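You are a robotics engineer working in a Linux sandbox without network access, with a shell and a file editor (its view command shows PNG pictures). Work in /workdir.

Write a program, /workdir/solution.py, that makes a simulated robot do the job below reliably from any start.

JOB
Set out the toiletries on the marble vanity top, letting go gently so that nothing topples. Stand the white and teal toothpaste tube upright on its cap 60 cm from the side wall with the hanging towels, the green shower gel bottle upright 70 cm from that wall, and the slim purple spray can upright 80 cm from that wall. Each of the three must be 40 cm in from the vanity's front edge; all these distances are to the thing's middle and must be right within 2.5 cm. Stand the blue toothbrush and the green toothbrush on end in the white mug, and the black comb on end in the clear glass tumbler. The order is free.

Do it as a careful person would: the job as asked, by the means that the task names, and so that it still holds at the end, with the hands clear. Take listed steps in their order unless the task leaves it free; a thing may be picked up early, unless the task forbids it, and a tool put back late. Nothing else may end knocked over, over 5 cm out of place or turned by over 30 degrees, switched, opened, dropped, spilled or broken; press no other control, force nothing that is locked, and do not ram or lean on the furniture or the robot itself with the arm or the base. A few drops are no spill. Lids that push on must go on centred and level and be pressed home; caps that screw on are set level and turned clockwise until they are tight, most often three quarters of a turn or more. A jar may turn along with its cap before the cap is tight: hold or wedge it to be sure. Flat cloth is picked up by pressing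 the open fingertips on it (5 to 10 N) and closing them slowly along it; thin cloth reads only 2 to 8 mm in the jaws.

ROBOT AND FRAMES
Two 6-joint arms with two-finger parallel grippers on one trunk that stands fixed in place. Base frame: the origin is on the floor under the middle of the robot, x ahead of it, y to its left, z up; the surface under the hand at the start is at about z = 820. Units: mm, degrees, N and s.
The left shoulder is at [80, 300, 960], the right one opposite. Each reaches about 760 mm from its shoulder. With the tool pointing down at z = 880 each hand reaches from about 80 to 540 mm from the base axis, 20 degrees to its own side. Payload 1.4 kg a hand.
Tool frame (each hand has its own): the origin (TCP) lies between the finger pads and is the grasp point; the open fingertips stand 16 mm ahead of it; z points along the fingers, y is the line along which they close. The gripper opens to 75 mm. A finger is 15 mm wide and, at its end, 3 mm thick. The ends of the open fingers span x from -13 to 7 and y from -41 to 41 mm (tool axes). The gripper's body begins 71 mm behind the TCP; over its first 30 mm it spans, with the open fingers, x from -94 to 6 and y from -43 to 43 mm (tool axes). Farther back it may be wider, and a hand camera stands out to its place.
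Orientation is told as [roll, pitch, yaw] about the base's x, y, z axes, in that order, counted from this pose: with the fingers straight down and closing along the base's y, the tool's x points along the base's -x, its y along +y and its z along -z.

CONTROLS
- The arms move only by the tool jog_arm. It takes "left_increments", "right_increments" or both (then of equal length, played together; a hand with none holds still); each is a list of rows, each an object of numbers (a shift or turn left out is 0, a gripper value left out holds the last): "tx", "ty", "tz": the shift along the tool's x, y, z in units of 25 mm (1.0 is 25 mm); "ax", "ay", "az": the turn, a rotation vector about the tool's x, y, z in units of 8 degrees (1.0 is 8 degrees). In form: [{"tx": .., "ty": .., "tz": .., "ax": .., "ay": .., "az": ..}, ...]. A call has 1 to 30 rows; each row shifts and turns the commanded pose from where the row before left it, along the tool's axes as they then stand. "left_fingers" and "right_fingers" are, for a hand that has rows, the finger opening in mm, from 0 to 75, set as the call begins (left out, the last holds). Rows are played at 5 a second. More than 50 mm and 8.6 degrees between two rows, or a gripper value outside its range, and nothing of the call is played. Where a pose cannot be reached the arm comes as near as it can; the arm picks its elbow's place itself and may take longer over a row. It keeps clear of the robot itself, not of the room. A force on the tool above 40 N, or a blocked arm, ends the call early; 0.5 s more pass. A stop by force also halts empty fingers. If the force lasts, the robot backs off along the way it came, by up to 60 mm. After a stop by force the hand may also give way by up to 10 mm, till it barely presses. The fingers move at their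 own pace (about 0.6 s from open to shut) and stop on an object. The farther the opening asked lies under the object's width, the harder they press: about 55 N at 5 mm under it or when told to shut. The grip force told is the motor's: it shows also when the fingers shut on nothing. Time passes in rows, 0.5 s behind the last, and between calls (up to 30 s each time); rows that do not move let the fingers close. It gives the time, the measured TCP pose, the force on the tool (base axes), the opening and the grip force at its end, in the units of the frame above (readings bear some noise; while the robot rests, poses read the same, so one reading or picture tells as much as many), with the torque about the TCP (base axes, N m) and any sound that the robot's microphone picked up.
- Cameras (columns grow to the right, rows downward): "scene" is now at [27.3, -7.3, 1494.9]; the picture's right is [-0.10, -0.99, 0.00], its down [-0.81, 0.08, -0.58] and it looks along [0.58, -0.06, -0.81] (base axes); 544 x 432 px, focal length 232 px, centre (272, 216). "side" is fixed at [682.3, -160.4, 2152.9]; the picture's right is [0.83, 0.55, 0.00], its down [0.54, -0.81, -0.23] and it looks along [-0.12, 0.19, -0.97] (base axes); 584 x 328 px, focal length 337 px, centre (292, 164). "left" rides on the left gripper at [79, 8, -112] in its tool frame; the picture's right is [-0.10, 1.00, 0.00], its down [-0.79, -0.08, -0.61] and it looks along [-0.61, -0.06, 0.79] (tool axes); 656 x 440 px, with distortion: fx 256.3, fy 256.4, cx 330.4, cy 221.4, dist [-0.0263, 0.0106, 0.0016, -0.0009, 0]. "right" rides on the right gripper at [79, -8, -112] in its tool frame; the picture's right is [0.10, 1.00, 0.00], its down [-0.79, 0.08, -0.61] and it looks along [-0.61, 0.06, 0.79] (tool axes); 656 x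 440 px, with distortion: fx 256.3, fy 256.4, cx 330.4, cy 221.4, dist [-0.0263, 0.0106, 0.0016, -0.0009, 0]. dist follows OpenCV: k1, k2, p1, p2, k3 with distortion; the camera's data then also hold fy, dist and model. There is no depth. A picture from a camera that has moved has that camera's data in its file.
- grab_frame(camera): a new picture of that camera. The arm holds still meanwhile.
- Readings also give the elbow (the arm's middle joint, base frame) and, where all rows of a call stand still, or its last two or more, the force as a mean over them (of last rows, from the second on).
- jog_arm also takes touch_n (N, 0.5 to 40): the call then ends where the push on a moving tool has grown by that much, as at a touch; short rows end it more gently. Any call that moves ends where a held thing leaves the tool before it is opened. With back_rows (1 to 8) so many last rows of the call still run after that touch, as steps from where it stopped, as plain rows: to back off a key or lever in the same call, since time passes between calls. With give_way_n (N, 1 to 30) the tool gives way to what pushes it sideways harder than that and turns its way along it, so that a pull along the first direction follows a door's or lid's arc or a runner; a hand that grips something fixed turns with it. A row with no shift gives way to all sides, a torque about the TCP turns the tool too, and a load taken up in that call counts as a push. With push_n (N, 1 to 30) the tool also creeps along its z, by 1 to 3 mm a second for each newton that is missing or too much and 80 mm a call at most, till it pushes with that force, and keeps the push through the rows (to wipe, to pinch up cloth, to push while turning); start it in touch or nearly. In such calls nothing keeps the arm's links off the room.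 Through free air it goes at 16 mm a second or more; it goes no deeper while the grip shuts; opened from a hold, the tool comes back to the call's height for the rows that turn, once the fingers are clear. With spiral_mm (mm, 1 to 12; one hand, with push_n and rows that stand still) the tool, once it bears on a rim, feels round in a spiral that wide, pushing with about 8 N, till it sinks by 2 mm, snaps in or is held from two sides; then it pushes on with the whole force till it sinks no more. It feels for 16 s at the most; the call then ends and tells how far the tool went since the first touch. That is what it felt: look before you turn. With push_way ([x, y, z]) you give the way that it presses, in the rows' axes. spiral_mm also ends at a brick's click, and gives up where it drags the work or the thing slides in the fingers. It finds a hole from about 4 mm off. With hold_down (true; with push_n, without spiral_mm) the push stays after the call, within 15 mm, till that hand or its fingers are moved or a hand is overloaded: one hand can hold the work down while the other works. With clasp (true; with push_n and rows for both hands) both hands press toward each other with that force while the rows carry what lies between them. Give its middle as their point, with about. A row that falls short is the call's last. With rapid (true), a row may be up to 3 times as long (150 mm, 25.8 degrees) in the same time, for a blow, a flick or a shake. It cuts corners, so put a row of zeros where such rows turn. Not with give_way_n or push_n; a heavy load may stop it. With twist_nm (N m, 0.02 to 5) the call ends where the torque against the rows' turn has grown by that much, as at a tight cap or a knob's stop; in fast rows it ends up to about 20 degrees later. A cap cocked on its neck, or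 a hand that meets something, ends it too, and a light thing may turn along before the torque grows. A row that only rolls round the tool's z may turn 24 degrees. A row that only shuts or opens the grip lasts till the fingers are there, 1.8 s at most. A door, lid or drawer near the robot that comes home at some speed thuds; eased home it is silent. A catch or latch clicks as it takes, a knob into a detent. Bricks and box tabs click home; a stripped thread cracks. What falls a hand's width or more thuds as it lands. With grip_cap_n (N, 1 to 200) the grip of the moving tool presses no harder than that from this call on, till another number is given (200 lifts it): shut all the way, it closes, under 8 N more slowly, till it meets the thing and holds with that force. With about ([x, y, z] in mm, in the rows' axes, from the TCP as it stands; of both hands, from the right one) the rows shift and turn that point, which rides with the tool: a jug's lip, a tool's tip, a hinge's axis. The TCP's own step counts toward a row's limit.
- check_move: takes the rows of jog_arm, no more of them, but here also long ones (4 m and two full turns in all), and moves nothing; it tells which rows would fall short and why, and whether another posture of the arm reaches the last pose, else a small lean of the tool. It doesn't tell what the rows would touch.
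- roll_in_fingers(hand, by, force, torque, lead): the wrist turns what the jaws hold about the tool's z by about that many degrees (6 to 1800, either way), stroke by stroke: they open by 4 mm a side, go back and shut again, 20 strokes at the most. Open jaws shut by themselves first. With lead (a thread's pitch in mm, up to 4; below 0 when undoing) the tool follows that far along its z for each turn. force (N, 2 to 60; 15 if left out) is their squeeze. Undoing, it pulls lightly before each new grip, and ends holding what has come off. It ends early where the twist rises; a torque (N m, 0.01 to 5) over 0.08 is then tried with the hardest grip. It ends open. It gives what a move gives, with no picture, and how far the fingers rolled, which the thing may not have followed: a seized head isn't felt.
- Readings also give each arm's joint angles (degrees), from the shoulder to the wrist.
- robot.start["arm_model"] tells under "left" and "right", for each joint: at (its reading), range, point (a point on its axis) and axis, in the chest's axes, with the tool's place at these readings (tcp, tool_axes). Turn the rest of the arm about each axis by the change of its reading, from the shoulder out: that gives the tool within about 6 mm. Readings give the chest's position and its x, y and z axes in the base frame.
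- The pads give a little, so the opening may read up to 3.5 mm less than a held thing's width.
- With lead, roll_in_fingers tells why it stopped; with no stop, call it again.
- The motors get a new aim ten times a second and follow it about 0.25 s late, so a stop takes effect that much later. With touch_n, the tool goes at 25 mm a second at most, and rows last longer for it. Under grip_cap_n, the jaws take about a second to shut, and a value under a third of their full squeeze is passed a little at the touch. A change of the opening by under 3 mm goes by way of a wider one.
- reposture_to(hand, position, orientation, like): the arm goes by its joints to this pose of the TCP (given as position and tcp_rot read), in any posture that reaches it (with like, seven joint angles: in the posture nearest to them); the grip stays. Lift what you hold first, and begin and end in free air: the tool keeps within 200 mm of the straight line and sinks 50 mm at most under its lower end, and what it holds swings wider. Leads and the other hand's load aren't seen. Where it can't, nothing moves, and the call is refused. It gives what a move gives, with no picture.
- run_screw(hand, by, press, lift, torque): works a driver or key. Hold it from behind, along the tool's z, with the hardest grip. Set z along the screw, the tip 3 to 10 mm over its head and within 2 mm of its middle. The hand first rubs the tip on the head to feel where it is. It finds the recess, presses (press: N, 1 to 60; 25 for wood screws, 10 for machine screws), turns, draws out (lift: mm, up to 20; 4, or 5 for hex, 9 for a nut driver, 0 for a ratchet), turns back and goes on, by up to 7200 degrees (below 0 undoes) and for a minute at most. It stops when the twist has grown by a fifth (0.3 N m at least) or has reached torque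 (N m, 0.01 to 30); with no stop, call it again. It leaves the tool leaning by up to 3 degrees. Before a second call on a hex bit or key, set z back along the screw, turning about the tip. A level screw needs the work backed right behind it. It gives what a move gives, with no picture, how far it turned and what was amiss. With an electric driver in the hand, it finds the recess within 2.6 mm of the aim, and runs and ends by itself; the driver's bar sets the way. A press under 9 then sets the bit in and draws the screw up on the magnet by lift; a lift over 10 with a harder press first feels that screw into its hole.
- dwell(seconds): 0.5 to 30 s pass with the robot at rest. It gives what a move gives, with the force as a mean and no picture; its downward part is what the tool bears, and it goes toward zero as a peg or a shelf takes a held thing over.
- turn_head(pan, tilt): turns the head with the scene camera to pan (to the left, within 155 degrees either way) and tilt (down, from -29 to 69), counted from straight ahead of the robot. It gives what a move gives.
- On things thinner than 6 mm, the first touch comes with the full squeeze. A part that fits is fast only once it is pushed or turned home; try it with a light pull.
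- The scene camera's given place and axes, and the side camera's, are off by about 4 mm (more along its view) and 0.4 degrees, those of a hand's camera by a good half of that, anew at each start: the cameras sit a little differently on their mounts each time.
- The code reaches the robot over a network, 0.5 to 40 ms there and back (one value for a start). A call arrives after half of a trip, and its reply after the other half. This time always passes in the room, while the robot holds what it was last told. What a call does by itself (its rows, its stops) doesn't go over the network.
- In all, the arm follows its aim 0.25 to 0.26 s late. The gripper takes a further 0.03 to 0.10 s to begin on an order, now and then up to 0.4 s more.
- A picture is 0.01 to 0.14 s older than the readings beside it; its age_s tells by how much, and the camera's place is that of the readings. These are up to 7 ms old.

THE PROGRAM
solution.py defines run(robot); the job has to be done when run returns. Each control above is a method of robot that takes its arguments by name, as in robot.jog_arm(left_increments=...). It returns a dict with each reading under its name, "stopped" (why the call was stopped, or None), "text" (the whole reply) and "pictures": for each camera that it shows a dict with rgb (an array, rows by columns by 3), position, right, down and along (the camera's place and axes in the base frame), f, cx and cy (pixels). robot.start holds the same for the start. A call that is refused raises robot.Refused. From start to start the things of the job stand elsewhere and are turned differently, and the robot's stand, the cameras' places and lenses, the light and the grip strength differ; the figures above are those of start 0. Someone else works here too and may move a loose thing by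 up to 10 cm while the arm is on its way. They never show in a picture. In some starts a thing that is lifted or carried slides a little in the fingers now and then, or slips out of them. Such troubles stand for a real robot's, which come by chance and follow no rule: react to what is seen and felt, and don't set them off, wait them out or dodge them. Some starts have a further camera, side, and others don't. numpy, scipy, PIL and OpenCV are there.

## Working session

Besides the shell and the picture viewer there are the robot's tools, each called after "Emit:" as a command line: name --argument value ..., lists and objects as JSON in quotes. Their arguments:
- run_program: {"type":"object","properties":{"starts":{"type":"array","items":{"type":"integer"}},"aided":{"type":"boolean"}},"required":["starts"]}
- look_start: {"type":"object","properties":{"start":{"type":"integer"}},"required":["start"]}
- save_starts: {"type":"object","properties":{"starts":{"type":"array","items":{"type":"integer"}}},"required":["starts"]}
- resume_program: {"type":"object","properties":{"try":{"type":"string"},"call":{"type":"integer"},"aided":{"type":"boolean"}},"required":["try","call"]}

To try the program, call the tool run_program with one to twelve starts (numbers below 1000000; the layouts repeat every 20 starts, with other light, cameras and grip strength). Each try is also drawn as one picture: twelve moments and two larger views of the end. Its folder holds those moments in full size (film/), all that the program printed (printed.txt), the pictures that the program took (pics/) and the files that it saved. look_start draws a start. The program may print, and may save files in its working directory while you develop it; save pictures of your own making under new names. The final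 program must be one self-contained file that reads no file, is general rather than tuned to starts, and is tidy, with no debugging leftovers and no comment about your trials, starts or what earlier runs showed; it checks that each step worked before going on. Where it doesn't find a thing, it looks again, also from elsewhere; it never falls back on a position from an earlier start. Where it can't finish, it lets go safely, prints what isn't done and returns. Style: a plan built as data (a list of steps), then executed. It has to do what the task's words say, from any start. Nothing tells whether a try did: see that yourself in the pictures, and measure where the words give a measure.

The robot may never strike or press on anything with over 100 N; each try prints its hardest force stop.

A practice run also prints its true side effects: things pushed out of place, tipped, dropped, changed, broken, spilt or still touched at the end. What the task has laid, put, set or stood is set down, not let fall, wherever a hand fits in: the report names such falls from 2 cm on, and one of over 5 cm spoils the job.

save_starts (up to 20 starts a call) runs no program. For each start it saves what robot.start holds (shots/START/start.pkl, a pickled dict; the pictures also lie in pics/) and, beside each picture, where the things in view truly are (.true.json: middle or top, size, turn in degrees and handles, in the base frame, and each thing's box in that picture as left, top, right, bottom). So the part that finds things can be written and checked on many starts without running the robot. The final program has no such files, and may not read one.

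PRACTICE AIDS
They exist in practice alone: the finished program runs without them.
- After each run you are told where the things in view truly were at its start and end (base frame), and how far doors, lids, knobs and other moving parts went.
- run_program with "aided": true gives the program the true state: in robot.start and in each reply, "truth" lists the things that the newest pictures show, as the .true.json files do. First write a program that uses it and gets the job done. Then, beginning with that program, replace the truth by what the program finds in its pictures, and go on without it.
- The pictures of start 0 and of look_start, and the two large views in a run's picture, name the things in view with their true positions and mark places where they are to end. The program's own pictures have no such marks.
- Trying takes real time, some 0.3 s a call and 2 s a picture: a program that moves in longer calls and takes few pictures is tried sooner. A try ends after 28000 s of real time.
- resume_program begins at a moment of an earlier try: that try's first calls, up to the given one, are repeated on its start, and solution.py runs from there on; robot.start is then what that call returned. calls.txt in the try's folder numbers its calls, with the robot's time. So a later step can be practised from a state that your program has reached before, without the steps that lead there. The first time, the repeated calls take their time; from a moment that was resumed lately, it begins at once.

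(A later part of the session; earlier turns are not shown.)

```bash
cd /workdir; cat src/f_fit.py src/f_z_eyes.py
```

```text
# ---------------------------------------------------------------- fitting shapes to pictures

LEAST_QUALITY = 0.11    # below this a find is not believed


@cache
def stations_of(name):
    """Heights along a thing, with its section, the section's slope and the share of colour there."""
    shape = SHAPES[name]
    count = int(np.clip(shape.height / 9, 6, 20))
    heights = (np.arange(count) + 0.5) * shape.height / count
    slope = np.subtract(shape.section(heights + 4), shape.section(heights - 4)) / 8
    paint = sum((share * (heights > low) * (heights <= high) for low, high, share in shape.paint), np.zeros(count))
    return [np.float32(values) for values in (heights, shape.section(heights), slope, paint)]


@cache
def rings_of(name):
    """Points on a thing's end faces and circles: place, tangent, end (-1, 1, or 0 if always seen), length."""
    shape = SHAPES[name]
    rings = [(0.0, *shape.section(0), -1), (shape.height, *shape.section(shape.height), 1)]
    rings = [ring for ring in rings if ring[0] not in dict(shape.rings)] + [(z, r, r, 0) for z, r in shape.rings]
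    parts = []
    for z, a, b, end in rings:
        angle = np.linspace(0, 2 * np.pi, int(np.clip(max(a, b) / 8, 1, 12)) * 4 + 1) + np.pi / 4 * (a < 10)
        power = 0.5 if shape.boxy else 1
        x, y = (size * np.sign(wave) * np.abs(wave)**power for size, wave in ((a, np.cos(angle)), (b, np.sin(angle))))
        corners = np.stack([x, y, np.full_like(x, z)], -1)
        chord = np.diff(corners, axis=0)
        length = np.linalg.norm(chord, axis=1)
        parts.append(((corners[1:] + corners[:-1]) / 2 * (1.01, 1.01, 1), chord / length[:, None], np.full(len(chord), end), length))
    return [np.float32(np.concatenate(column).T) for column in zip(*parts)]


class Sight:
    """A view, with what is in front of the thing sought blanked out."""

    def __init__(self, view, things):
        self.view = view
        self.limit = np.where(view.free > 0.5, np.float32(1e4), np.float32(0))
        for name, pose in things.items():
            if name not in ("basin", "tumbler"):
                skin = carry(pose, surface_of(name))
                self.hide(skin, view.project(middle_of(name, pose))[1] + SHAPES[name].half.max())
                if SHAPES[name].floor:
                    self.hide(skin, view.project(skin)[1].min(), but=skin[-8:])

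    def hide(self, corners, depth, but=None):
        """Blanks what lies deeper than depth within a body's outline, but not within another's."""
        clear, shut = np.ones((2, *self.limit.shape), np.uint8)
        self.view.blank(clear, corners, 1)
        if but is not None:
            self.view.blank(shut, but, 0)
        np.minimum(self.limit, np.float32(depth), out=self.limit, where=(clear == 0) & (shut == 1))

    def ignore(self, line, width):
        """Blanks a band of so many mm round a line whose edges belong to something else."""
        pixels, depth = self.view.project(line)
        if depth.min() > 25:
            thickness = int(width * self.view.focal[0] / depth.mean()) + 2
            cv2.polylines(self.limit, [(16 * pixels).round().astype(np.int32)], False, 0, thickness, shift=4)

    def takes_in(self, name, poses):
        """Which of a thing's poses lie in the picture at least in part."""
        pixels, depth = self.view.project(middle_of(name, poses))
        size = (SHAPES[name].height / 2 + SHAPES[name].half.max()) * self.view.focal / np.maximum(depth, 1)[:, None]
        return (depth > 25) & (np.abs(pixels - self.view.centre) < self.view.centre + size).all(1)

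    def shows(self, pixels, depth):
        return (depth > 25) & (depth < self.view.sample(self.limit, pixels, cv2.INTER_NEAREST))

    def tinted(self, colour, points):
        """Above 0 where a point shows near a patch of the colour, below 0 where it shows elsewhere."""
        pixels, depth = self.view.project(points)
        return self.shows(pixels, depth) * (self.view.sample(widened(self.view.tint(colour), 4), pixels) - 0.15)

    def evidence(self, name, poses, slack=0):
        """For each pose: how well the picture bears the thing out (1 at best), and the share of it in view."""
        view, shape = self.view, SHAPES[name]
        heights, half, slope, paint = stations_of(name)
        project = view.projector(poses)
        eye = np.einsum("nji,nj->ni", poses[:, :3, :3], place_of(view.pose) - place_of(poses)).astype(np.float32)
        toward_x, toward_y = eye[:, :1] / half[0], eye[:, 1:2] / half[1]
        spread = np.arccos(np.minimum(1 / (np.hypot(toward_x, toward_y) + 1e-6), 1))
        angle = np.arctan2(toward_y, toward_x) + spread * np.float32([-1, 1, -0.5, 0, 0.5])[:, None, None]
        cos, sin = np.cos(angle), np.sin(angle)
        skin, skin_depth = project(cos * half[0], sin * half[1], heights)
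        skin_seen = self.shows(skin, skin_depth)
        ahead = project(cos[:2] * (half[0] + slope[0]), sin[:2] * (half[1] + slope[1]), heights + 1)[0]

        ring, tangent, end, length = rings_of(name)
        to_eye = eye.T[..., None] - ring[:, None]
        on_outline = (end == 0) | ((to_eye[2] * end > 0) != (to_eye[0] * tangent[1] > to_eye[1] * tangent[0]))
        rim, rim_depth = project(*ring)
        spacing, rim_weight = shape.height / len(heights), on_outline * length
        side_weight, rim_seen = skin_seen[:2] * spacing, rim_weight * self.shows(rim, rim_depth)
        whole = 2 * shape.height + rim_weight.sum(1)
        score = 2 * ((side_weight * view.edge_along(skin[:2], ahead, slack)).sum((0, 2))
                     + (rim_seen * view.edge_along(rim, project(*(ring + tangent))[0], slack)).sum(1)) / whole
        share = (side_weight.sum((0, 2)) + rim_seen.sum(1)) / whole
        if not shape.colour:
            return score, share

        across = skin[:2] - skin[1::-1]
        beside = skin[:2] + across * (0.1 + (2.5 + slack) / (np.hypot(across[..., :1], across[..., 1:]) + 0.5))
        tint, paint, seen = view.tint(shape.colour), paint / paint.sum(), skin_seen[2:]
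        within = (seen * view.sample(tint, skin[2:])).mean(0)
        without = (seen[::2] * view.sample(tint, beside)).max(0)
        match = (1.4 * within - 0.8 * without - 0.4 * seen.mean(0)) @ paint - within @ ((paint == 0) * min(paint.max() / 2, 0.07))
        for height, way in shape.borders:
            half_width, half_depth = shape.section(height)
            at = np.abs(heights - height).argmin()
            x, y = cos[3, :, at, None] * np.float32(half_width), sin[3, :, at, None] * np.float32(half_depth)
            steps = np.float32([2, 5, 9, 14]) * way
            inner, depth = project(x, y, height + steps)
            outer = view.sample(tint, project(x, y, height - steps)[0])
            if height in (0, shape.height):
                outer = np.minimum(outer, view.sample(tint, project(-x, -y, height - steps)[0]))
            shown = self.shows(inner, depth).all(1) & self.shows(*project(x, y, height - steps)).all(1)
            match += shown * (np.maximum.accumulate(view.sample(tint, inner), 1) - outer - 0.25).mean(1) * 0.6 / len(shape.borders)
        if shape.bristles:
            tuft = heights > shape.bristles
            match += 0.5 * (seen[..., tuft] * (view.sample(view.speckle(), skin[2:, :, tuft]) - 0.3)).mean((0, 2))
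        return (score + match) / 2, share


def evidence(sights, name, poses, slack=0.0):
    """The evidence and the share in view, summed over sights; slack is in mm."""
    total = np.zeros((2, len(poses)))
    for sight in sights:
        inside = sight.takes_in(name, poses).nonzero()[0]
        for part in (inside[first:first + 1500] for first in range(0, len(inside), 1500)):
            away = np.median(distance(sight.view.pose, poses[inside]))
            pixels = min((0, 2, 4, 8), key=lambda size: abs(size - slack * sight.view.focal[0] / away))
            total[:, part] += sight.evidence(name, poses[part], pixels)
    return total


def climb(merit_of, spread, rounds=6, count=120):
    """The parameters near zero with the greatest merit, found by ever closer random trials."""
    dice = np.random.default_rng(0)
    best, spread = np.zeros(len(spread)), np.array(spread, float)
    for _ in range(rounds):
        trials = best + spread * np.vstack([0 * best, dice.normal(size=(count, len(best)))])
        order = np.argsort(-merit_of(trials))
        best = trials[order[0]]
        spread = 0.35 * spread + 0.6 * trials[order[:count // 10]].std(0)
    return best


@dataclass
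class Find:
    """A pose for a thing, the evidence for it, and how much of the thing the sights show, summed."""
    pose: np.ndarray
    score: float
    seen: float

    @property
    def quality(self):
        return self.score / (self.seen + 0.15)


def judged(sights, name, pose, slack=2.0):
    return Find(pose, *evidence(sights, name, pose[None], slack)[:, 0])


def mark_of(name):
    """The height on a thing at which its colour is surest."""
    low, high, _ = max(SHAPES[name].paint, key=lambda band: band[2], default=(0, 0, 0))
    return (low + high) / 2


def lying(name):
    """The pose of a thing that lies on its side along x, with its mark over the origin."""
    shape = SHAPES[name]
    balance = 0.42 * shape.height
    props = [(low + (high - low) * (balance - a) / (b - a), (low - high) / (b - a))
             for (a, _, low), (b, _, high) in itertools.combinations(shape.profile, 2) if a < balance < b]
    above, slope = max(props)
    pose = shift(z=TOP + above) @ turn("y", 90 + np.degrees(slope)) @ turn("z", 90) @ shift(z=-balance)
    return moved(pose, (balance - mark_of(name), 0, 0))


def rested(name, pose):
    """The nearest pose in which a thing rests on the top."""
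    if stands(pose) and SHAPES[name].stands:
        return shift(*place_of(pose)[:2], TOP) @ turn("z", bearing(pose[:3, 0]))
    return shift(*carry(pose, mark_of(name) * UP[None])[0, :2]) @ turn("z", bearing(pose[:3, 2])) @ lying(name)


def ways_to_rest(name):
    """Poses in which a thing can rest on the top with its mark over the origin."""
    shape, ways = SHAPES[name], []
    if shape.stands:
        ways.append(shift(z=TOP) @ turn("z", np.arange(0, 180, 22.5) if shape.flat and name != "basin" else [0]))
    if shape.grips:
        ways.append(turn("z", np.arange(0, 180 if shape.either_end else 360, 9.0)) @ lying(name))
    return ways


def refine_resting(sights, name, pose, reach=8.0, trust=0.0):
    """Slides and turns a thing on the top until it fits best; with trust, it strays only for good evidence."""
    turning = 3 * (SHAPES[name].flat and name != "basin") if stands(pose) else 1
    pivot, change = carry(pose, mark_of(name) * UP[None])[0], np.zeros(3)

    def varied(changes):
        return shift(*(pivot + changes * (1, 1, 0)).T) @ turn("z", changes[:, 2]) @ moved(pose, -pivot)

    def merit(changes, slack):
        return evidence(sights, name, varied(changes), slack)[0] - trust * np.log1p((changes / 6)**2).sum(1)

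    for slack in (reach / 2, reach / 4):
        change += climb(lambda steps: merit(change + steps, slack), np.array([1.5, 1.5, turning]) * slack, rounds=4, count=70)
    return judged(sights, name, varied(change[None])[0])


def search_top(sights, name, low, high, keep=3):
    """The best distinct poses for a thing resting on the top between two corners, the best first."""
    colour, spacing = SHAPES[name].colour, 20 if name == "basin" else 8 if SHAPES[name].colour else 12
    x, y = grid(np.arange(low[0], high[0], spacing), np.arange(low[1], high[1], spacing))
    trials = []
    for ways in ways_to_rest(name):
        likely = np.arange(len(x))
        if colour:
            marks = np.stack([x, y, np.full_like(x, carry(ways[0], mark_of(name) * UP[None])[0, 2])], -1)
            votes = sum(sight.tinted(colour, marks) for sight in sights)
            likely = np.argsort(-votes)[:min((votes > 0.2).sum(), 160)]
        trials.append((shift(x[likely], y[likely])[:, None] @ ways).reshape(-1, 4, 4))
    trials = np.concatenate(trials)
    if not len(trials):
        return []
    score = evidence(sights, name, trials, 0.6 * spacing)[0]
    ends = carry(trials, np.outer((0, SHAPES[name].height), UP))
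    finds = []
    while len(finds) < keep and score.max() > 0:
        best = score.argmax()
        finds.append(refine_resting(sights, name, trials[best], spacing))
        score[np.linalg.norm(ends - ends[best], axis=-1).max(1) < 45] = 0
    return sorted(finds, key=lambda find: -find.score)


def sights_of(views, world, name):
    return [Sight(view, world.without(name).things) for view in views]


def overlap(name, pose, other, at):
    """Whether two things would take up the same room."""
    def within(name, pose, other, at):
        return gap_to_thing(carry(pose, np.outer(np.linspace(0.2, 0.8, 7) * SHAPES[name].height, UP)), other, at).mean() < 4
    return within(name, pose, other, at) or within(other, at, name, pose)


def free_finds(finds, world, name):
    """The finds that are good enough, and where no other thing is known to be."""
    return [find for find in finds if find.quality > LEAST_QUALITY
            and not any(overlap(name, find.pose, other, at) for other, at in world.without(name).things.items())]


def best_together(choices):
    """One find or none for each thing, so that no two overlap and the scores add up to the most."""
    if not choices:
        return 0.0, {}
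    name, *others = choices
    options = []
    for find in choices[name]:
        left = {other: [rival for rival in choices[other] if not overlap(name, find.pose, other, rival.pose)] for other in others}
        score, chosen = best_together(left)
        options.append((score + find.score, {name: find.pose, **chosen}))
        if all(not choices[other] or left[other] and left[other][0] is choices[other][0] for other in others):
            break
    else:
        options.append(best_together({other: choices[other] for other in others}))
    return max(options, key=lambda option: option[0])


def find_anywhere(views, world, names):
    """Searches the whole top for the named things; gives the poses of those that are found."""
    known, so_far, choices = world.without(*names), world.without(*names), {}
    for name in names:
        finds = search_top(sights_of(views, so_far, name), name, *world.corners)
        choices[name] = free_finds(finds, known, name)
        for find in free_finds(finds, so_far, name)[:1]:
            so_far = so_far.with_thing(name, find.pose)
    return best_together(choices)[1]


def find_near(views, world, name, guess):
    """Seeks a thing where it should be and as far round as it may have been moved; None if it does not show."""
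    world = world.without(*world.contents(name))
    sights, middle = sights_of(views, world, name), middle_of(name, guess)[:2]
    unmoved = refine_resting(sights, name, rested(name, guess), trust=0.03)
    low, high = world.corners
    reach = 120 if SHAPES[name].floor else 170
    finds = search_top(sights, name, np.maximum(middle - reach, low), np.minimum(middle + reach, high), keep=2)
    plain = max(1.2 * unmoved.quality, 2 * LEAST_QUALITY)
    finds = [find for find in finds if find.score > 1.2 * unmoved.score + 0.05 and find.quality > plain]
    return next(iter(free_finds(finds + [unmoved], world, name)), None)


def centred_on(view, world, cup):
    """The view, with its camera shifted a little so that a cup shows just where it is thought to be."""
    pose, sights = world.things[cup], sights_of([view], world.without(*world.contents(cup)), cup)
    toward = middle_of(cup, pose) - place_of(view.pose)
    across = leaning_along(toward)[:3, :2].T

    def merit(shifts):
        return evidence(sights, cup, shift(*(shifts @ across).T) @ pose, 2.0)[0] - 0.02 * np.log1p((shifts / 5)**2).sum(1)

    trials = np.stack(grid(*[np.arange(-12, 12.1, 1.5)] * 2), -1)
    centred = copy(view)
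    centred.pose = moved(view.pose, -trials[merit(trials).argmax()] @ across)
    return centred


def turn_to_handle(views, world):
    """The mug's pose, with x toward its handle; where no handle shows, it is taken to be hidden."""
    poses = world.things["mug"] @ turn("z", np.arange(0, 360, 5))
    sights = [Sight(centred_on(view, world, "mug"), world.things) for view in views]
    score, seen = evidence(sights, "handle", handle_of(poses), 2.0)
    return poses[(score - 0.08 * seen).argmax()]


def find_in_cup(views, world, name, cup, guess):
    """The pose of a thing that stands on a cup's floor and leans on its rim."""
    shape, sights = SHAPES[cup], sights_of([centred_on(view, world, cup) for view in views], world, name)
    floor, half_width = place_of(world.things[cup]) + shape.floor * UP, SHAPES[name].section(2)[0]
    at_floor, at_rim = (np.sqrt((shape.section(z)[0] - 4)**2 - half_width**2) - 2 for z in (shape.floor, shape.height))
    for sight in sights:
        sight.ignore(place_of(world.things[cup] @ turn("z", np.arange(0, 361, 15)) @ shift(shape.half[0] - 2, 0, shape.height)), 4)
        for other, pose in world.without(name).things.items():
            if not SHAPES[other].stands:
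                sight.ignore(carry(pose, np.outer((0, SHAPES[other].height), UP)), 1.4 * SHAPES[other].half[0])

    def leaning(values):
        foot_x, foot_y, toward, inward = values.T
        rim = (at_rim - inward[:, None]) * turn("z", toward)[:, :3, 0] + (shape.height - shape.floor) * UP
        foot = shift(foot_x, foot_y)
        return moved(foot @ leaning_along(rim - place_of(foot)) @ turn("z", toward + 90), floor)

    def merit(values, slack):
        poses = leaning(values)
        unlike = np.linalg.norm(poses[:, :3, 2] - guess[:3, 2], axis=1)
        astray = np.maximum(np.hypot(values[:, 0], values[:, 1]) - at_floor, 0) + values[:, 3]**2 / 25
        return evidence(sights, name, poses, slack)[0] - 0.1 * unlike - 0.05 * astray

    trials = np.stack(grid(np.arange(-28, 29, 7), np.arange(-28, 29, 7), np.arange(0, 360, 7.5), [1]), -1)
    trials = trials[np.argsort(-merit(trials, 4.0))]
    starts = trials[np.sort(np.unique(trials[:, 2] // 30, return_index=True)[1])[:5]]
    bests = np.array([start + climb(lambda steps: merit(start + steps, 2.0), (4, 4, 4, 2), 4, 70) for start in starts])
    return judged(sights, name, leaning(bests)[merit(bests, 2.0).argmax()])


def find_grip(views, world, name, tool, grip):
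    """The grip that the pictures show: a held thing may have slid along itself, or swung between the fingers."""
    sights = sights_of(views, world, name)
    likely = np.array([8.0, 4.0, 4.0, 1.5, 1.0])

    def held(changes):
        slide, swing, deeper, aside, roll = changes.T
        return shift(0, aside, deeper) @ turn("y", swing) @ turn("z", roll) @ inverse(grip) @ shift(z=slide)

    def merit(changes, slack):
        return evidence(sights, name, tool @ held(changes), slack)[0] - 0.05 * np.log1p((changes / likely)**2).sum(1)

    trials = np.stack(grid(np.arange(-54, 37, 6), np.arange(-35, 36, 5), (-8, 0, 8), [0], [0]), -1)
    change = trials[merit(trials, 4.0).argmax()]
    for slack in (3.0, 1.5):
        change = change + climb(lambda steps: merit(change + steps, slack), likely * slack / 5)
    return inverse(held(change[None])[0])
class Eyes:
    """Takes pictures and places them in the base frame."""

    def __init__(self, robot, arms):
        self.robot, self.arms = robot, arms
        self.head_error = np.eye(4)

    def picture(self, camera):
        """A picture, taken once everything has come to rest."""
        reading = self.robot.dwell(seconds=0.8)
        for arm in self.arms:
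            arm.reading = reading
        return self.robot.grab_frame(camera=camera)["pictures"][camera]

    def from_hand(self, arm):
        view = View(self.picture(arm.side), arm)
        view.pose = arm.true_from_read(view.read_pose @ inverse(arm.mount)) @ arm.mount @ arm.mount_error
        view.hide_robot(self.arms)
        return view

    def from_head(self, pan, tilt):
        self.robot.turn_head(pan=float(pan), tilt=float(tilt))
        view = View(self.picture("scene"))
        view.pose = view.read_pose @ self.head_error
        view.hide_robot(self.arms)
        return view

    def from_elsewhere(self, arm, place):
        """Views of a place at which an arm works: from the head, and from the other hand if that faces it."""
        facing = [other for other in self.arms if other is not arm and other.sees(other.pose, place)]
        return [self.from_head(bearing(place), 48), *map(self.from_hand, facing)]
```

```bash
cd /workdir; cat src/g_plan.py; cat dev/build.py; cat dev/mock.py; cat dev/res.py
```

```text
# ---------------------------------------------------------------- planning

STANDOFF = 100.0        # from how far back the hand goes straight in
LIFT = 40.0
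ENOUGH_ROOM = 24.0


@dataclass
class Goals:
    """Where a thing may end: choice(world, arm, grip) gives poses, and a penalty for each. cup names the cup that it goes in."""
    choice: object
    cup: str = None
    upright: bool = True

    @property
    def height_to_clear(self):
        return LIFT + (SHAPES[self.cup].height - SHAPES[self.cup].floor if self.cup else 0)


@dataclass
class Transfer:
    """One pick and place: the thing's pose before and after, and the tool's pose in the thing's frame."""
    thing: str
    arm: Arm
    start: np.ndarray
    grip: np.ndarray
    goals: Goals
    goal: np.ndarray
    ease: float             # the merit of the pick alone
    merit: float


def standoff_from(pose):
    return STANDOFF if stands(pose) else STANDOFF / 2


def width_between_fingers(name, grip):
    shape = SHAPES[name]
    half_width, half_depth = shape.section(grip[..., 2, 3])
    across, through = np.abs(grip[..., 0, 1]) * half_width, np.abs(grip[..., 1, 1]) * half_depth
    return 2 * (across + through if shape.boxy else np.hypot(across, through))


def opening_for(name, grip, cup=None):
    """How far the fingers open round a thing; over a cup there is little room."""
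    spare = 16 if cup else 32 if SHAPES[name].stands else 24
    return min(float(np.max(width_between_fingers(name, grip))) + spare, FULLY_OPEN)


def grips_on(name, pose, to_stand, most_cant):
    """Ways to hold a thing, with a penalty and a kind for each. What is to stand is held with the camera toward its foot."""
    shape = SHAPES[name]
    if stands(pose):
        height, dip, heading, short = grid(shape.grips, (8, 14, 22, 32), np.arange(0, 360, 7.5), (0, 8))
        grips = shift(z=height) @ pointing(heading, dip) @ shift(z=3 - short)
        askew = np.abs(wrapped(heading, 90)) * shape.flat
        by_edges = (np.abs(wrapped(heading, 180)) > 45) * shape.flat
        fits = (askew <= 15) & (width_between_fingers(name, grips) < 55) & ((short == 0) | (dip == 8))
        return grips[fits], (0.35 * askew + 8 * by_edges + 0.6 * short)[fits], np.column_stack([height, dip, short])[fits]
    heights = shape.grips if to_stand else np.linspace(0.1, 0.9, 7) * shape.height
    cants = [0] if shape.boxy else np.arange(-most_cant, most_cant + 1, 4)
    height, dip, cant, roll = grid(heights, np.arange(-24, 25, 8), cants, (0,) if to_stand else (0, 180))
    above_top = pose[2, 3] + pose[2, 2] * height - TOP
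    grips = shift(z=height) @ pointing(bearing(-pose[2, :3]) + cant, dip) @ turn("z", roll)
    penalty = 0.2 * np.abs(dip) + 0.025 * cant**2 + 0.002 * (height - 0.45 * shape.height)**2
    return grips @ shift(z=np.minimum(above_top - FINGERTIP, 0)), penalty, np.column_stack([height, dip, roll])


def goals_at(place):
    """Stands a thing at a place, turned in any way, or a little short of it where the arm is at full stretch."""
    def choice(world, arm, grip):
        aside, short = grid(np.arange(-48, 49, 8), (0, 5, 10))
        outward = shift(*place) @ turn("z", arm.swing_to(place))
        return outward @ shift(-short) @ turn("z", aside - bearing(grip[:3, 2])), 1.2 * short
    return Goals(choice)


def goals_as(pose):
    return Goals(lambda world, arm, grip: (pose[None], np.zeros(1)), upright=bool(stands(pose)))


def goals_in(name, cup):
    """Stands a thing on a cup's floor, leaning toward the rim so that it has little way to fall."""
    depth, inside = SHAPES[cup].height - SHAPES[cup].floor, SHAPES[cup].half[0] - 4

    def choice(world, arm, grip):
        feet = [0] + list(18 * np.exp(1j * np.pi / 3 * (np.arange(6) + 0.5))) * bool(world.contents(cup))
        foot, rim = (values.ravel() for values in np.meshgrid(feet, 21 * np.exp(1j * np.radians([0, -50, 50, -95, 95, 180]))))
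        way = np.stack([(rim - foot).real, (rim - foot).imag, np.full(len(foot), depth)], -1)
        leaning = shift(foot.real, foot.imag) @ leaning_along(way) @ turn("z", -bearing(grip[:3, 2]))
        sides = carry(leaning, surface_of(name, 10))
        out = np.hypot(sides[..., 0], sides[..., 1]) + 7 * (sides[..., 2] < 15)
        fits = (np.where(sides[..., 2] < depth, out, 0).max(1) < inside - 3) & (lean_of(leaning) > 8)
        floor = place_of(world.things[cup]) + SHAPES[cup].floor * UP
        headings = arm.swing_to(floor) + np.arange(-75, 76, 15)
        poses = (shift(*floor) @ turn("z", headings)[:, None] @ leaning[fits]).reshape(-1, 4, 4)
        return poses, 0.2 * distance(poses, shift(*floor))
    return Goals(choice, cup)


def goals_for(world, step):
    return goals_in(step.thing, step.cup) if step.cup else goals_at(world.spot(step))


def goals_aside(world, name):
    """Free places for a thing, the nearest first: to stand on, or to lie on turned another way."""
    pose, others = world.things[name], world.without(name).things
    middle = middle_of(name, pose)
    x, y, angle = grid(world.front + np.array([70, 130, 200]), np.arange(-350, 551, 75),
                       [0] if SHAPES[name].stands else np.arange(-135, 136, 45))
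    if SHAPES[name].stands:
        poses = shift(x, y, TOP)
    else:
        poses = shift(x, y, middle[2]) @ turn("z", angle) @ moved(pose, -middle)
    points = carry(poses, surface_of(name))
    room = np.min([gap_to_thing(points, other, at) for other, at in others.items()] + [points[..., 0] - world.front + 20], (0, 2))
    effort = np.hypot(x - middle[0], y - middle[1]) + 0.7 * np.abs(angle)
    chosen = [i for i in np.argsort(effort) if room[i] > 45 and effort[i] > 40]
    return [goals_at(place_of(poses[i])) if SHAPES[name].stands else goals_as(poses[i]) for i in chosen]


def wrist_strain(arm, tools):
    return 0.03 * np.abs(arm.joints_for(tools)[..., 4:]).sum(-1)


class Planner:
    """Chooses the order of the steps, and the arm, the grip and the goal pose for each.

    A bold planner makes do with less room and more slanted grips.
    """

    def __init__(self, arms, bold=False):
        self.arms, self.bold = arms, bold
        self.least_room = 2.0 if bold else 6.0

    def room_along(self, world, arm, ways, opening, **options):
        """The least clearance along each way, or less where joints near their ends."""
        ways = np.stack(ways, -3)
        others = [link for other in self.arms if other is not arm for link in other.links(other.rest)]
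        room = 5 + 2 * arm.leeway(ways).min(-1)
        for tools in np.moveaxis(ways, -3, 0):
            open_yet = room >= self.least_room
            room[open_yet] = np.minimum(room[open_yet], world.clearance(arm, tools[open_yet], opening, others=others, **options))
        return room

    def room_to_take(self, world, arm, name, pose, grips):
        tools = pose @ grips
        ways = [tools @ shift(z=-back) for back in np.linspace(0, standoff_from(pose), 5)] + [moved(tools, LIFT * UP)]
        meeting = {name: FREELY, "top": 0 if stands(pose) else FREELY}
        return self.room_along(world, arm, ways, opening_for(name, grips), meeting=meeting)

    def room_to_put(self, world, arm, name, grip, poses, goals):
        tools, rest = poses @ grip, world.without(name)
        down = [moved(tools, height * UP) for height in np.linspace(0, goals.height_to_clear, 6 if goals.cup else 2)]
        away = [tools @ shift(z=-back) for back in np.linspace(0, standoff_from(poses[0]), 4)]
        meeting = {"top": FREELY, goals.cup: FREELY} | dict.fromkeys(rest.contents(goals.cup), 20 if self.bold else 8)
        held = carry(inverse(grip), surface_of(name))
        return np.minimum(self.room_along(rest, arm, down, width_between_fingers(name, grip), held=held, meeting=meeting),
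                          self.room_along(rest, arm, away, opening_for(name, grip, goals.cup), meeting=meeting))

    def best_goal(self, world, arm, name, grip, goals):
        """The goal pose with the most room and the straightest wrist, and its merit; None if there is none."""
        poses, penalty = goals.choice(world.without(name), arm, grip)
        room = self.room_to_put(world, arm, name, grip, poses, goals) if len(poses) else np.zeros(0)
        if not (room >= self.least_room).any():
            return None
        merit = np.where(room < self.least_room, -np.inf, np.minimum(room, ENOUGH_ROOM) - penalty - wrist_strain(arm, poses @ grip))
        return poses[merit.argmax()], merit.max()

    def transfer(self, world, name, goals):
        """The best way to bring a thing to one of the goals, or None."""
        flips = [np.eye(4)] + [shift(z=SHAPES[name].height) @ turn("y", 180)] * (SHAPES[name].either_end and goals.upright)
        found = []
        for arm, start in itertools.product(self.arms, world.things[name] @ np.array(flips)):
            grips, penalty, kinds = grips_on(name, start, goals.upright, 12 if goals.upright and not self.bold else 24)
            room = self.room_to_take(world, arm, name, start, grips)
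            ease = np.minimum(room, ENOUGH_ROOM) - penalty - wrist_strain(arm, start @ grips)
            tried, enough = set(), len(found) + (3 if goals.cup else 7)
            for i in np.argsort(-ease):
                if room[i] >= self.least_room and tuple(kinds[i]) not in tried and len(found) < enough and len(tried) < 16:
                    tried.add(tuple(kinds[i]))
                    if best := self.best_goal(world, arm, name, grips[i], goals):
                        merit = min(ease[i], best[1]) + 0.3 * (ease[i] + best[1])
                        found.append(Transfer(name, arm, start, grips[i], goals, best[0], ease[i], merit))
        return max(found, key=lambda transfer: transfer.merit, default=None)

    def order(self, world, steps):
        """The transfers for as many of the steps as can be done directly, in the roomiest order."""
        best = {frozenset(): (np.inf, [], world)}
        for count in range(len(steps)):
            for done, (worst, plan, now) in [item for item in best.items() if len(item[0]) == count]:
                for step in steps:
                    if step not in done and (transfer := self.transfer(now, step.thing, goals_for(now, step))):
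                        merit = min(worst, transfer.merit)
                        if merit > best.get(done | {step}, (-np.inf,))[0] + 0.5:
                            best[done | {step}] = merit, plan + [transfer], now.with_thing(step.thing, transfer.goal)
        return max(best.values(), key=lambda entry: (len(entry[1]), entry[0]))[1]

    def detour(self, world, steps, movable, better_than):
        """A transfer that sets a thing aside, or lays it another way, so that one of the steps gets easier; or None."""
        best = None
        choices = [[(name, goals) for goals in goals_aside(world, name)[:24]] for name in movable]
        for name, goals in filter(None, itertools.chain(*itertools.zip_longest(*choices))):
            aside = self.transfer(world, name, goals)
            if aside and aside.ease > better_than:
                after = world.with_thing(name, aside.goal)
                direct = filter(None, (self.transfer(after, step.thing, goals_for(after, step)) for step in steps))
                ease = max((transfer.ease for transfer in direct), default=-np.inf)
                if min(ease, aside.ease) > better_than:
                    best, better_than = aside, min(ease, aside.ease) + 1
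                    if ease > 12:
                        break
        return best

    def next_transfer(self, world, steps):
        """The transfer to do now. The standing things come first, as they crowd the others; then cup by cup."""
        for cup in dict.fromkeys(step.cup for step in steps):
            group = [step for step in steps if step.cup == cup]
            plan = self.order(world, group)
            choice = plan[0] if plan else None
            if not choice or choice.ease < 5:
                hard = [step for step in group if not choice or step.thing == choice.thing]
                choice = self.detour(world, hard, [step.thing for step in group], choice.ease + 6 if choice else -np.inf) or choice
            if choice:
                return choice
        return None
import glob,sys
parts=sorted(glob.glob('/workdir/src/*.py'))
text=''.join(open(p).read().rstrip('\n')+'\n\n\n' for p in parts).rstrip('\n')+'\n'
open('/workdir/dev/sol.py','w').write(text)
if len(sys.argv)>1:
    hook=''.join('\n\n'+open('/workdir/dev/'+h+'.py').read() for h in sys.argv[1:] if h!='final')
    open('/workdir/solution.py','w').write(text+hook)
print(len(text.splitlines()),'lines')
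"""Kinematic mock: runs the Worker with truth-based eyes. usage: mock.py N... ; env EV=topple|move|none, V=1"""
import os, sol
from t_plan import *
EV=os.environ.get('EV','none'); V=os.environ.get('V')
class Mock:
    class Refused(Exception): pass
    def __init__(s,n):
        r,s.w=load(n%20); s.w.things.setdefault('nail brush',shift(s.w.front+300,650,TOP)@turn('z',90)); s.start=r.start; s.rng=np.random.default_rng(n); s.arms={h:Arm(r,h) for h in('left','right')}
        s.cmd={h:a.aim.copy() for h,a in s.arms.items()}; s.at=dict(s.cmd); s.gap=dict(left=75.,right=75.); s.held={}; s.calls=0; s.hits={}; s.events=[]; s.victim=JOB[n//20%3].thing if EV=='topple' else JOB[s.rng.integers(6)].thing
    def reading(s,stopped=None):
        r=dict(stopped=stopped)
        for h,p in s.at.items():
            r[h+'_position']=place_of(p); r[h+'_tcp_rot']=Rotation.from_matrix((p@DOWN)[:3,:3]).as_euler('xyz',degrees=True); r[h+'_finger_gap']=s.gap[h]
        return r
    def drop(s,n,p):
        for c in('mug','tumbler'):
            if not SHAPES[n].stands and stands(p) and distance(p,s.w.things[c])<45:
                c=place_of(s.w.things[c]); u=p[:3,2]*(1,1,0); u/=np.linalg.norm(u); k=s.rng.uniform(0,28)
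                return shift(*(c-k*u+8*UP))@leaning_along((k+28)*u+87*UP)@turn('z',bearing(u)+90)
        return rested(n,p)
    def scatter(s,n,p,lie,spread):
        for _ in range(200):
            c=place_of(p)*(1,1,0)+s.rng.normal(size=3)*(spread,spread,0)
            q=shift(*c)@turn('z',s.rng.uniform(0,360))@(lying(n)@shift(z=mark_of(n)) if lie else shift(z=TOP))
            pts=carry(q,surface_of(n))
            if min(gap_to_thing(pts,o,a).min() for o,a in s.w.without(n).things.items())>8 and pts[:,0].min()>s.w.front: return q
        return rested(n,p)
    def jog_arm(s,**k):
        s.calls+=1; h='left' if 'left_increments' in k else 'right'; arm=s.arms[h]; f=k.get(h+'_fingers')
        if f is not None:
            if h in s.held and f>s.gap[h]+3:
                n,g=s.held.pop(h); s.w.things[n]=s.drop(n,s.w.things[n])
            s.gap[h]=f or s.gap[h]
        for row in k[h+'_increments']:
            s.cmd[h]=s.cmd[h]@shift(*(25*row[a] for a in('tx','ty','tz')))@twist(np.array([8*row[a] for a in('ax','ay','az')]))
            t=arm.true_from_read(s.cmd[h]); low=carry(t,np.vstack(both_fingers(FINGER[:4],s.gap[h])))[:,2].min()-TOP
            if h in s.held:
                n,g=s.held[h]; low=min(low,carry(t@g,surface_of(n))[:,2].min()-TOP-(6 if stands(t@g) and not SHAPES[n].stands else 0))
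            t=moved(t,max(-low,0)*UP); s.at[h]=arm.read_from_true(t); n=None
            if h in s.held: n,g=s.held[h]; s.w.things[n]=t@g
            W=s.w.without(n); G=W.gaps(arm,t[None],max(s.gap[h],12),held=n and carry(g,surface_of(n)))[0]
            for o,gap in zip(['top','wall','self','base',*W.things,'handle'],G):
                if gap<0 and o!='top' and not (n and o in('mug','tumbler')) and not(o==s.target and gap>-9): s.hits[o]=min(s.hits.get(o,0),int(gap))
            if EV=='topple' and n==s.victim and not s.events and t[2,3]>s.z0+30 and s.rng.random()<.15:
                s.held.pop(h); s.gap[h]=0; s.w.things[n]=s.scatter(n,s.w.things[n],True,15); s.events.append((n,middle_of(n,s.w.things[n])[:2].round(),int(bearing(s.w.things[n][:3,2])))); s.cmd[h]=s.at[h]; return s.reading('slip')
            if EV=='move' and not s.events and s.target==s.victim and distance(t,s.w.things[s.victim])<330:
                p=s.w.things[s.victim]; s.w.things[s.victim]=s.scatter(s.victim,p,not stands(p),50); s.events.append(s.victim)
        if f==0:
            s.gap[h]=0
            for n,p in s.w.things.items():
                if SHAPES[n].grips and gap_to_thing(place_of(t)[None],n,p)[0]<16:
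                    if SHAPES[n].either_end and p[:3,2]@t[:3,0]>0: p=p@shift(z=SHAPES[n].height)@turn('y',180)
                    s.held[h]=(n,inverse(t)@p); s.gap[h]=float(width_between_fingers(n,inverse(p)@t)); s.z0=t[2,3]
        return s.reading()
def play(n):
    M=Mock(n); M.target=None; rng=M.rng
    noisy=lambda name: moved(M.w.things[name],rng.normal(size=3)*(1.5,1.5,0))
    class FakeEyes:
        def __init__(s,*a): pass
        from_head=from_hand=lambda s,*a: None
        from_elsewhere=lambda s,*a: []
    close=lambda name,guess: near(0,0,name,guess) if np.linalg.norm(middle_of(name,guess)-middle_of(name,M.w.things[name]))<35 else Find(guess,.02,1)
    def near(v,w,name,guess):
        p=noisy(name)
        if SHAPES[name].either_end and p[:3,2]@guess[:3,2]<0: p=p@shift(z=SHAPES[name].height)@turn('y',180)
        if not SHAPES[name].flat and stands(p) or stands(p) and p[:3,0]@guess[:3,0]<0: p=p@turn('z',bearing(guess[:3,0])-bearing(p[:3,0]) if not SHAPES[name].flat else 180)
        return Find(p,.6,1)
    sol.__dict__.update(Eyes=FakeEyes,calibrate_head=lambda v:0,calibrate_arm=lambda *a:0,sights_of=lambda *a:0,find_near=near,
        find_edge=lambda v,ax,sg,*a: M.w.front if ax==0 else M.w.left_wall if sg<0 else M.w.right_wall,
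        find_anywhere=lambda v,w,names:{k:noisy(k) for k in names if not M.w.cup_of(k)},turn_to_handle=lambda v,w:M.w.things['mug'],
        judged=lambda s,name,p:Find(p,.6,1),refine_resting=lambda s,name,p,**k:close(name,p),find_in_cup=lambda v,w,name,cup,g:Find(noisy(name),.6,1) if M.w.cup_of(name) else Find(g,.02,1),
        find_grip=lambda v,w,name,tool,grip:grip)
    log=[]; sol.print=lambda *a:log.append(' '.join(map(str,a)).replace('Trouble with the ','T:'))
    def carry_out(self,m):
        M.target=m.thing; log.append('%s%s%d'%(m.thing[:3],m.arm.side[0].upper(),m.ease)); 
        if V: print(log[-1],place_of(m.start@m.grip),bearing((m.start@m.grip)[:3,2]),lean_of(m.start@m.grip)-90,'->',place_of(m.goal),lean_of(m.goal),M.hits)
        return CO(self,m)
    Worker.carry_out=carry_out; t=time.time(); sol.run(M)
    print(n,'t%d c%d'%(time.time()-t,M.calls),M.events or '',M.hits or '',' '.join(log).replace('All six things are in their places.','OK'),flush=True)
CO=Worker.carry_out
for n in map(int,sys.argv[1:]): play(n)
import sys,glob,re
# compact log view
for run in sys.argv[1:]:
    for d in sorted(glob.glob(f'/workdir/runs/{run}*')):
        print('==',d.split('/')[-1])
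        for l in open(d+'/log.txt'):
            l=re.sub(r'\s+',' ',l).strip()
            m=re.search(r'err (-?\d+),(-?\d+),(-?\d+)',l)
            if m and max(abs(int(x)) for x in m.groups())<9 and 'all[' not in l and not re.search(r' d([2-9]\d|\d\d\d)',l): continue
            m=re.search(r'lower True miss (-?\d+),(-?\d+),(-?\d+)',l)
            if m and abs(int(m.group(3)))<8: continue
            if ' grasp ' in l or 'handle[' in l or 'settle miss' in l: continue
            if 'MOVE' in l: l=re.sub(r' (\S+,\S+,\S+) \S+ -> .*',r' \1',l)
            print(l[:170])
```

```bash
cd /workdir/dev; python build.py truthlib log; cat par.sh; timeout 560 ./par.sh mock.py 0 3 7 11 14 18 2>&1 | tail -20
```

```text
1898 lines
#!/bin/bash
# usage: par.sh script args...  (splits args over two processes)
s=$1; shift; n=$#; h=$(( (n+1)/2 ))
OMP_NUM_THREADS=1 OPENBLAS_NUM_THREADS=1 python $s "${@:1:$h}" > /tmp/a.txt 2>&1 &
OMP_NUM_THREADS=1 OPENBLAS_NUM_THREADS=1 python $s "${@:$((h+1))}" > /tmp/b.txt 2>&1; wait; cat /tmp/a.txt /tmp/b.txt
0 t28 c287   tooL23 shoL23 sprL19 comR20 greL19 bluL14 bluL18 OK
3 t26 c254   tooL17 shoL23 sprL23 comR19 greL21 bluL19 OK
7 t25 c254   sprL23 shoL23 tooL12 comR5 greL17 bluL13 OK
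11 t28 c284   sprL23 tooL15 shoL17 tooL15 comR20 greL21 bluL11 OK
14 t40 c323   shoL23 tooL17 sprL23 comR23 comR15 greL13 bluL19 bluL17 OK
18 t30 c255   tooL15 shoL23 sprL23 comR19 greL21 bluL20 OK
```

```bash
cd /workdir/dev; cat log.py
```

```text
import pickle, time, traceback
np.set_printoptions(precision=1, suppress=True, linewidth=200)
LOG, SHOTS, STATE = open("log.txt", "w"), [], {"truth": [], "now": [], "t": 0, "n": 0, "last": {}}
_print = print
JOGS = open("jogs.txt", "w")
from collections import defaultdict
COST = defaultdict(lambda: np.zeros(4))


def say(*a):
    _print("%4.0f #%d" % (STATE["t"], STATE["n"]), *a, file=LOG, flush=True)


def print(*a):
    say("PRINT", *a)
    _print(*a)


def ints(v):
    return ",".join("%d" % round(x) for x in np.ravel(v))


class Proxy:
    def __init__(self, robot):
        self._r, self.start, self.Refused = robot, robot.start, robot.Refused

    def __getattr__(self, name):
        def call(**kw):
            t0 = time.time()
            r = getattr(self._r, name)(**kw)
            COST[name] += np.array([1, time.time() - t0, len(kw.get("left_increments", kw.get("right_increments", ()))), len(r.get("pictures", ()))])
            STATE["t"] = r.get("t", STATE["t"])
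            STATE["n"] += 1
            if name == "jog_arm":
                STATE["now"] = []
                side = "left" if "left_increments" in kw else "right"
                _print("#%d %s rows %d read %s rot %s q %s F %s gap %.1f" % (STATE["n"], side[0], len(kw[side + "_increments"]), ints(r[side + "_position"]), ints(r[side + "_tcp_rot"]),
                       ints(r[side + "_joint angles"]), ints(r[side + "_wrist_force"]), r[side + "_finger_gap"]), end=" ", file=JOGS)
            if name == "grab_frame":
                STATE["truth"] = r.get("truth", [])
                STATE["now"] = STATE["now"] + STATE["truth"]
                for t in STATE["truth"]:
                    if t["name"] in TRUE_NAMES and t["name"] != "toothbrush":
                        old = STATE["last"].get(t["name"])
                        if old and t["name"] in ("mug", "tumbler", "nail brush") and np.linalg.norm(np.subtract(old["centre"], t["centre"])) > 3:
                            say("   ** moved", t["name"], old["centre"], t["centre"])
                        STATE["last"][t["name"]] = t
            odd = {k: v for k, v in r.items() if any(w in k for w in ("sound", "heard", "reach")) or (k == "stopped" and v)}
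            if odd:
                say("   !!", name, odd)
            if name == "jog_arm" and not odd and any(w in r["text"] for w in ("thud", "click", "slip", "left the")):
                say("   !!text", r["text"][-300:])
            return r
        return call


def spy(cls, name, after):
    old = cls[name] if isinstance(cls, dict) else getattr(cls, name)

    def new(*a, **k):
        out = old(*a, **k)
        try:
            after(out, *a, **k)
        except Exception:
            say("HOOK", traceback.format_exc()[-200:])
        return out
    cls.__setitem__(name, new) if isinstance(cls, dict) else setattr(cls, name, new)


def keep_view(view, self, *a):
    w = STATE.get("worker")
    view.index = len(SHOTS)
    SHOTS.append(dict(png=cv2.imencode(".png", view.rgb)[1], free=np.packbits(view.free > 0.5), focal=view.focal, centre=view.centre, pose=view.pose,
                      read_pose=view.read_pose, arm=view.arm and view.arm.side, truth=STATE["truth"], t=STATE["t"], n=STATE["n"],
                      tools=[(a.pose, a.opening) for a in self.arms]))


FITS = []


def note(kind, views, world, name, pose, text, **more):
    FITS.append(dict(kind=kind, views=[v.index for v in views], world=dict(world.__dict__), name=name, pose=pose, **more))
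    truth = [t for v in views[::-1] for t in SHOTS[v.index]["truth"]]
    say("   %s[%d] %s" % (kind, len(FITS) - 1, name[:5]), "v%d" % len(views), "NONE" if pose is None else "err " + pose_error(name, pose, truth), text)


def grip_note(out, views, world, name, tool, grip):
    truth = [t for v in views for t in SHOTS[v.index]["truth"]]
    note("grip", views, world, name, tool @ inverse(out), "was " + pose_error(name, tool @ inverse(grip), truth), tool=tool, grip=grip)


def all_note(out, views, world, names):
    truth = [t for v in views for t in SHOTS[v.index]["truth"]]
    FITS.append(dict(kind="all", views=[v.index for v in views], world=dict(world.__dict__), names=names))
    if any(t["name"] == "vanity top" for t in truth):
        say("room", ints(np.array([world.front, world.left_wall, world.right_wall]) - true_room(truth)))
    say("   all[%d]" % (len(FITS) - 1), " | ".join(n[:3] + " " + (pose_error(n, out[n], truth) if n in out else "NONE") for n in names if n != "basin"))


G = globals()
spy(Eyes, "from_hand", keep_view)
spy(Eyes, "from_head", keep_view)
spy(G, "find_near", lambda out, views, world, name, guess: note("near", views, world, name, out and out.pose, out and "q%d s%.1f d%d" % (100 * out.quality, out.seen, distance(out.pose, guess)), guess=guess))
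spy(G, "find_in_cup", lambda out, views, world, name, cup, guess: note("cup", views, world, name, out.pose, "q%d s%.1f" % (100 * out.quality, out.seen), guess=guess, cup=cup))
spy(G, "find_grip", grip_note)
_check_unmoved, _refine = Worker.check_unmoved, refine_resting


def check_unmoved(self, arm, name, tool):
    def refine(sights, name, pose, **k):
        out = _refine(sights, name, pose, **k)
        note("last", [s.view for s in sights], self.world, name, out.pose, "q%d s%.1f lat%.0f" % (100 * out.quality, out.seen, (inverse(tool) @ out.pose @ inverse(pose) @ tool)[1, 3]), guess=pose)
        return out
    G["refine_resting"] = refine
    try:
        return _check_unmoved(self, arm, name, tool)
    finally:
        G["refine_resting"] = _refine


Worker.check_unmoved = check_unmoved
spy(G, "turn_to_handle", lambda out, views, world: note("handle", views, world, "mug", out, ""))
spy(G, "find_anywhere", all_note)
spy(Worker, "confirm", lambda out, s, views, names: out and say("   doubtful", out))
spy(Arm, "lower", lambda out, s, t, b: say("   lower", out, "miss", ints(place_of(s.pose) - place_of(t)), ints(turn_between(t, s.pose)), "lag", ints(place_of(s.read_pose()) - place_of(s.aim)), "F", ints(s.reading[s.side + "_wrist_force"])))
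spy(Arm, "play", lambda out, s, *a, **k: _print("lag", ints(place_of(s.read_pose()) - place_of(s.aim)), "aimq", ints(s.joints_for(s.aim)), file=JOGS, flush=True))
spy(G, "find_path", lambda out, world, arm, start, end, *a, **k: _print("PATH", ints(place_of(start)), out and [ints(place_of(p)) + " %d/%d" % (bearing(p[:3, 2]), lean_of(p) - 90) for p in out], file=JOGS))
spy(Arm, "grasp", lambda out, s, *a: say("   grasp", s.opening, "z%.0f" % s.pose[2, 3]))
spy(Arm, "settle", lambda out, s, t, within=2, **k: say("   settle miss", ints(place_of(s.pose) - place_of(t)), ints(turn_between(t, s.pose))) if distance(s.pose, t) > 2 + within else None)
_carry_out, _init, _run = Worker.carry_out, Worker.__init__, run


def carry_out(self, m):
    a, b = m.start @ m.grip, m.goal @ m.grip
    say("MOVE", m.thing, m.arm.side, "%.0f/%.0f" % (m.ease, m.merit), ints(place_of(a)), "%d/%d" % (bearing(a[:3, 2]), lean_of(a) - 90), "->", ints(place_of(b)), "%d/%d" % (bearing(b[:3, 2]), lean_of(b) - 90), m.goals.cup)
    return _carry_out(self, m)


def init(self, robot):
    STATE["worker"] = self
    _init(self, robot)


Worker.carry_out, Worker.__init__ = carry_out, init


def run(robot):
    t0 = time.time()
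    try:
        _run(Proxy(robot))
    except Exception:
        say(traceback.format_exc())
        _print(traceback.format_exc()[-400:])
    w = STATE["worker"]
    say("END real %.0f s" % (time.time() - t0), {k: ints(v) for k, v in COST.items()})
    arms = [dict(offsets=a.offsets, sag=a.sag, mount=a.mount, mount_error=a.mount_error) for a in w.arms]
    pickle.dump(dict(shots=SHOTS, fits=FITS, arms=arms, head_error=w.eyes.head_error, world=w.world and dict(w.world.__dict__)), open("log.pkl", "wb"))
```

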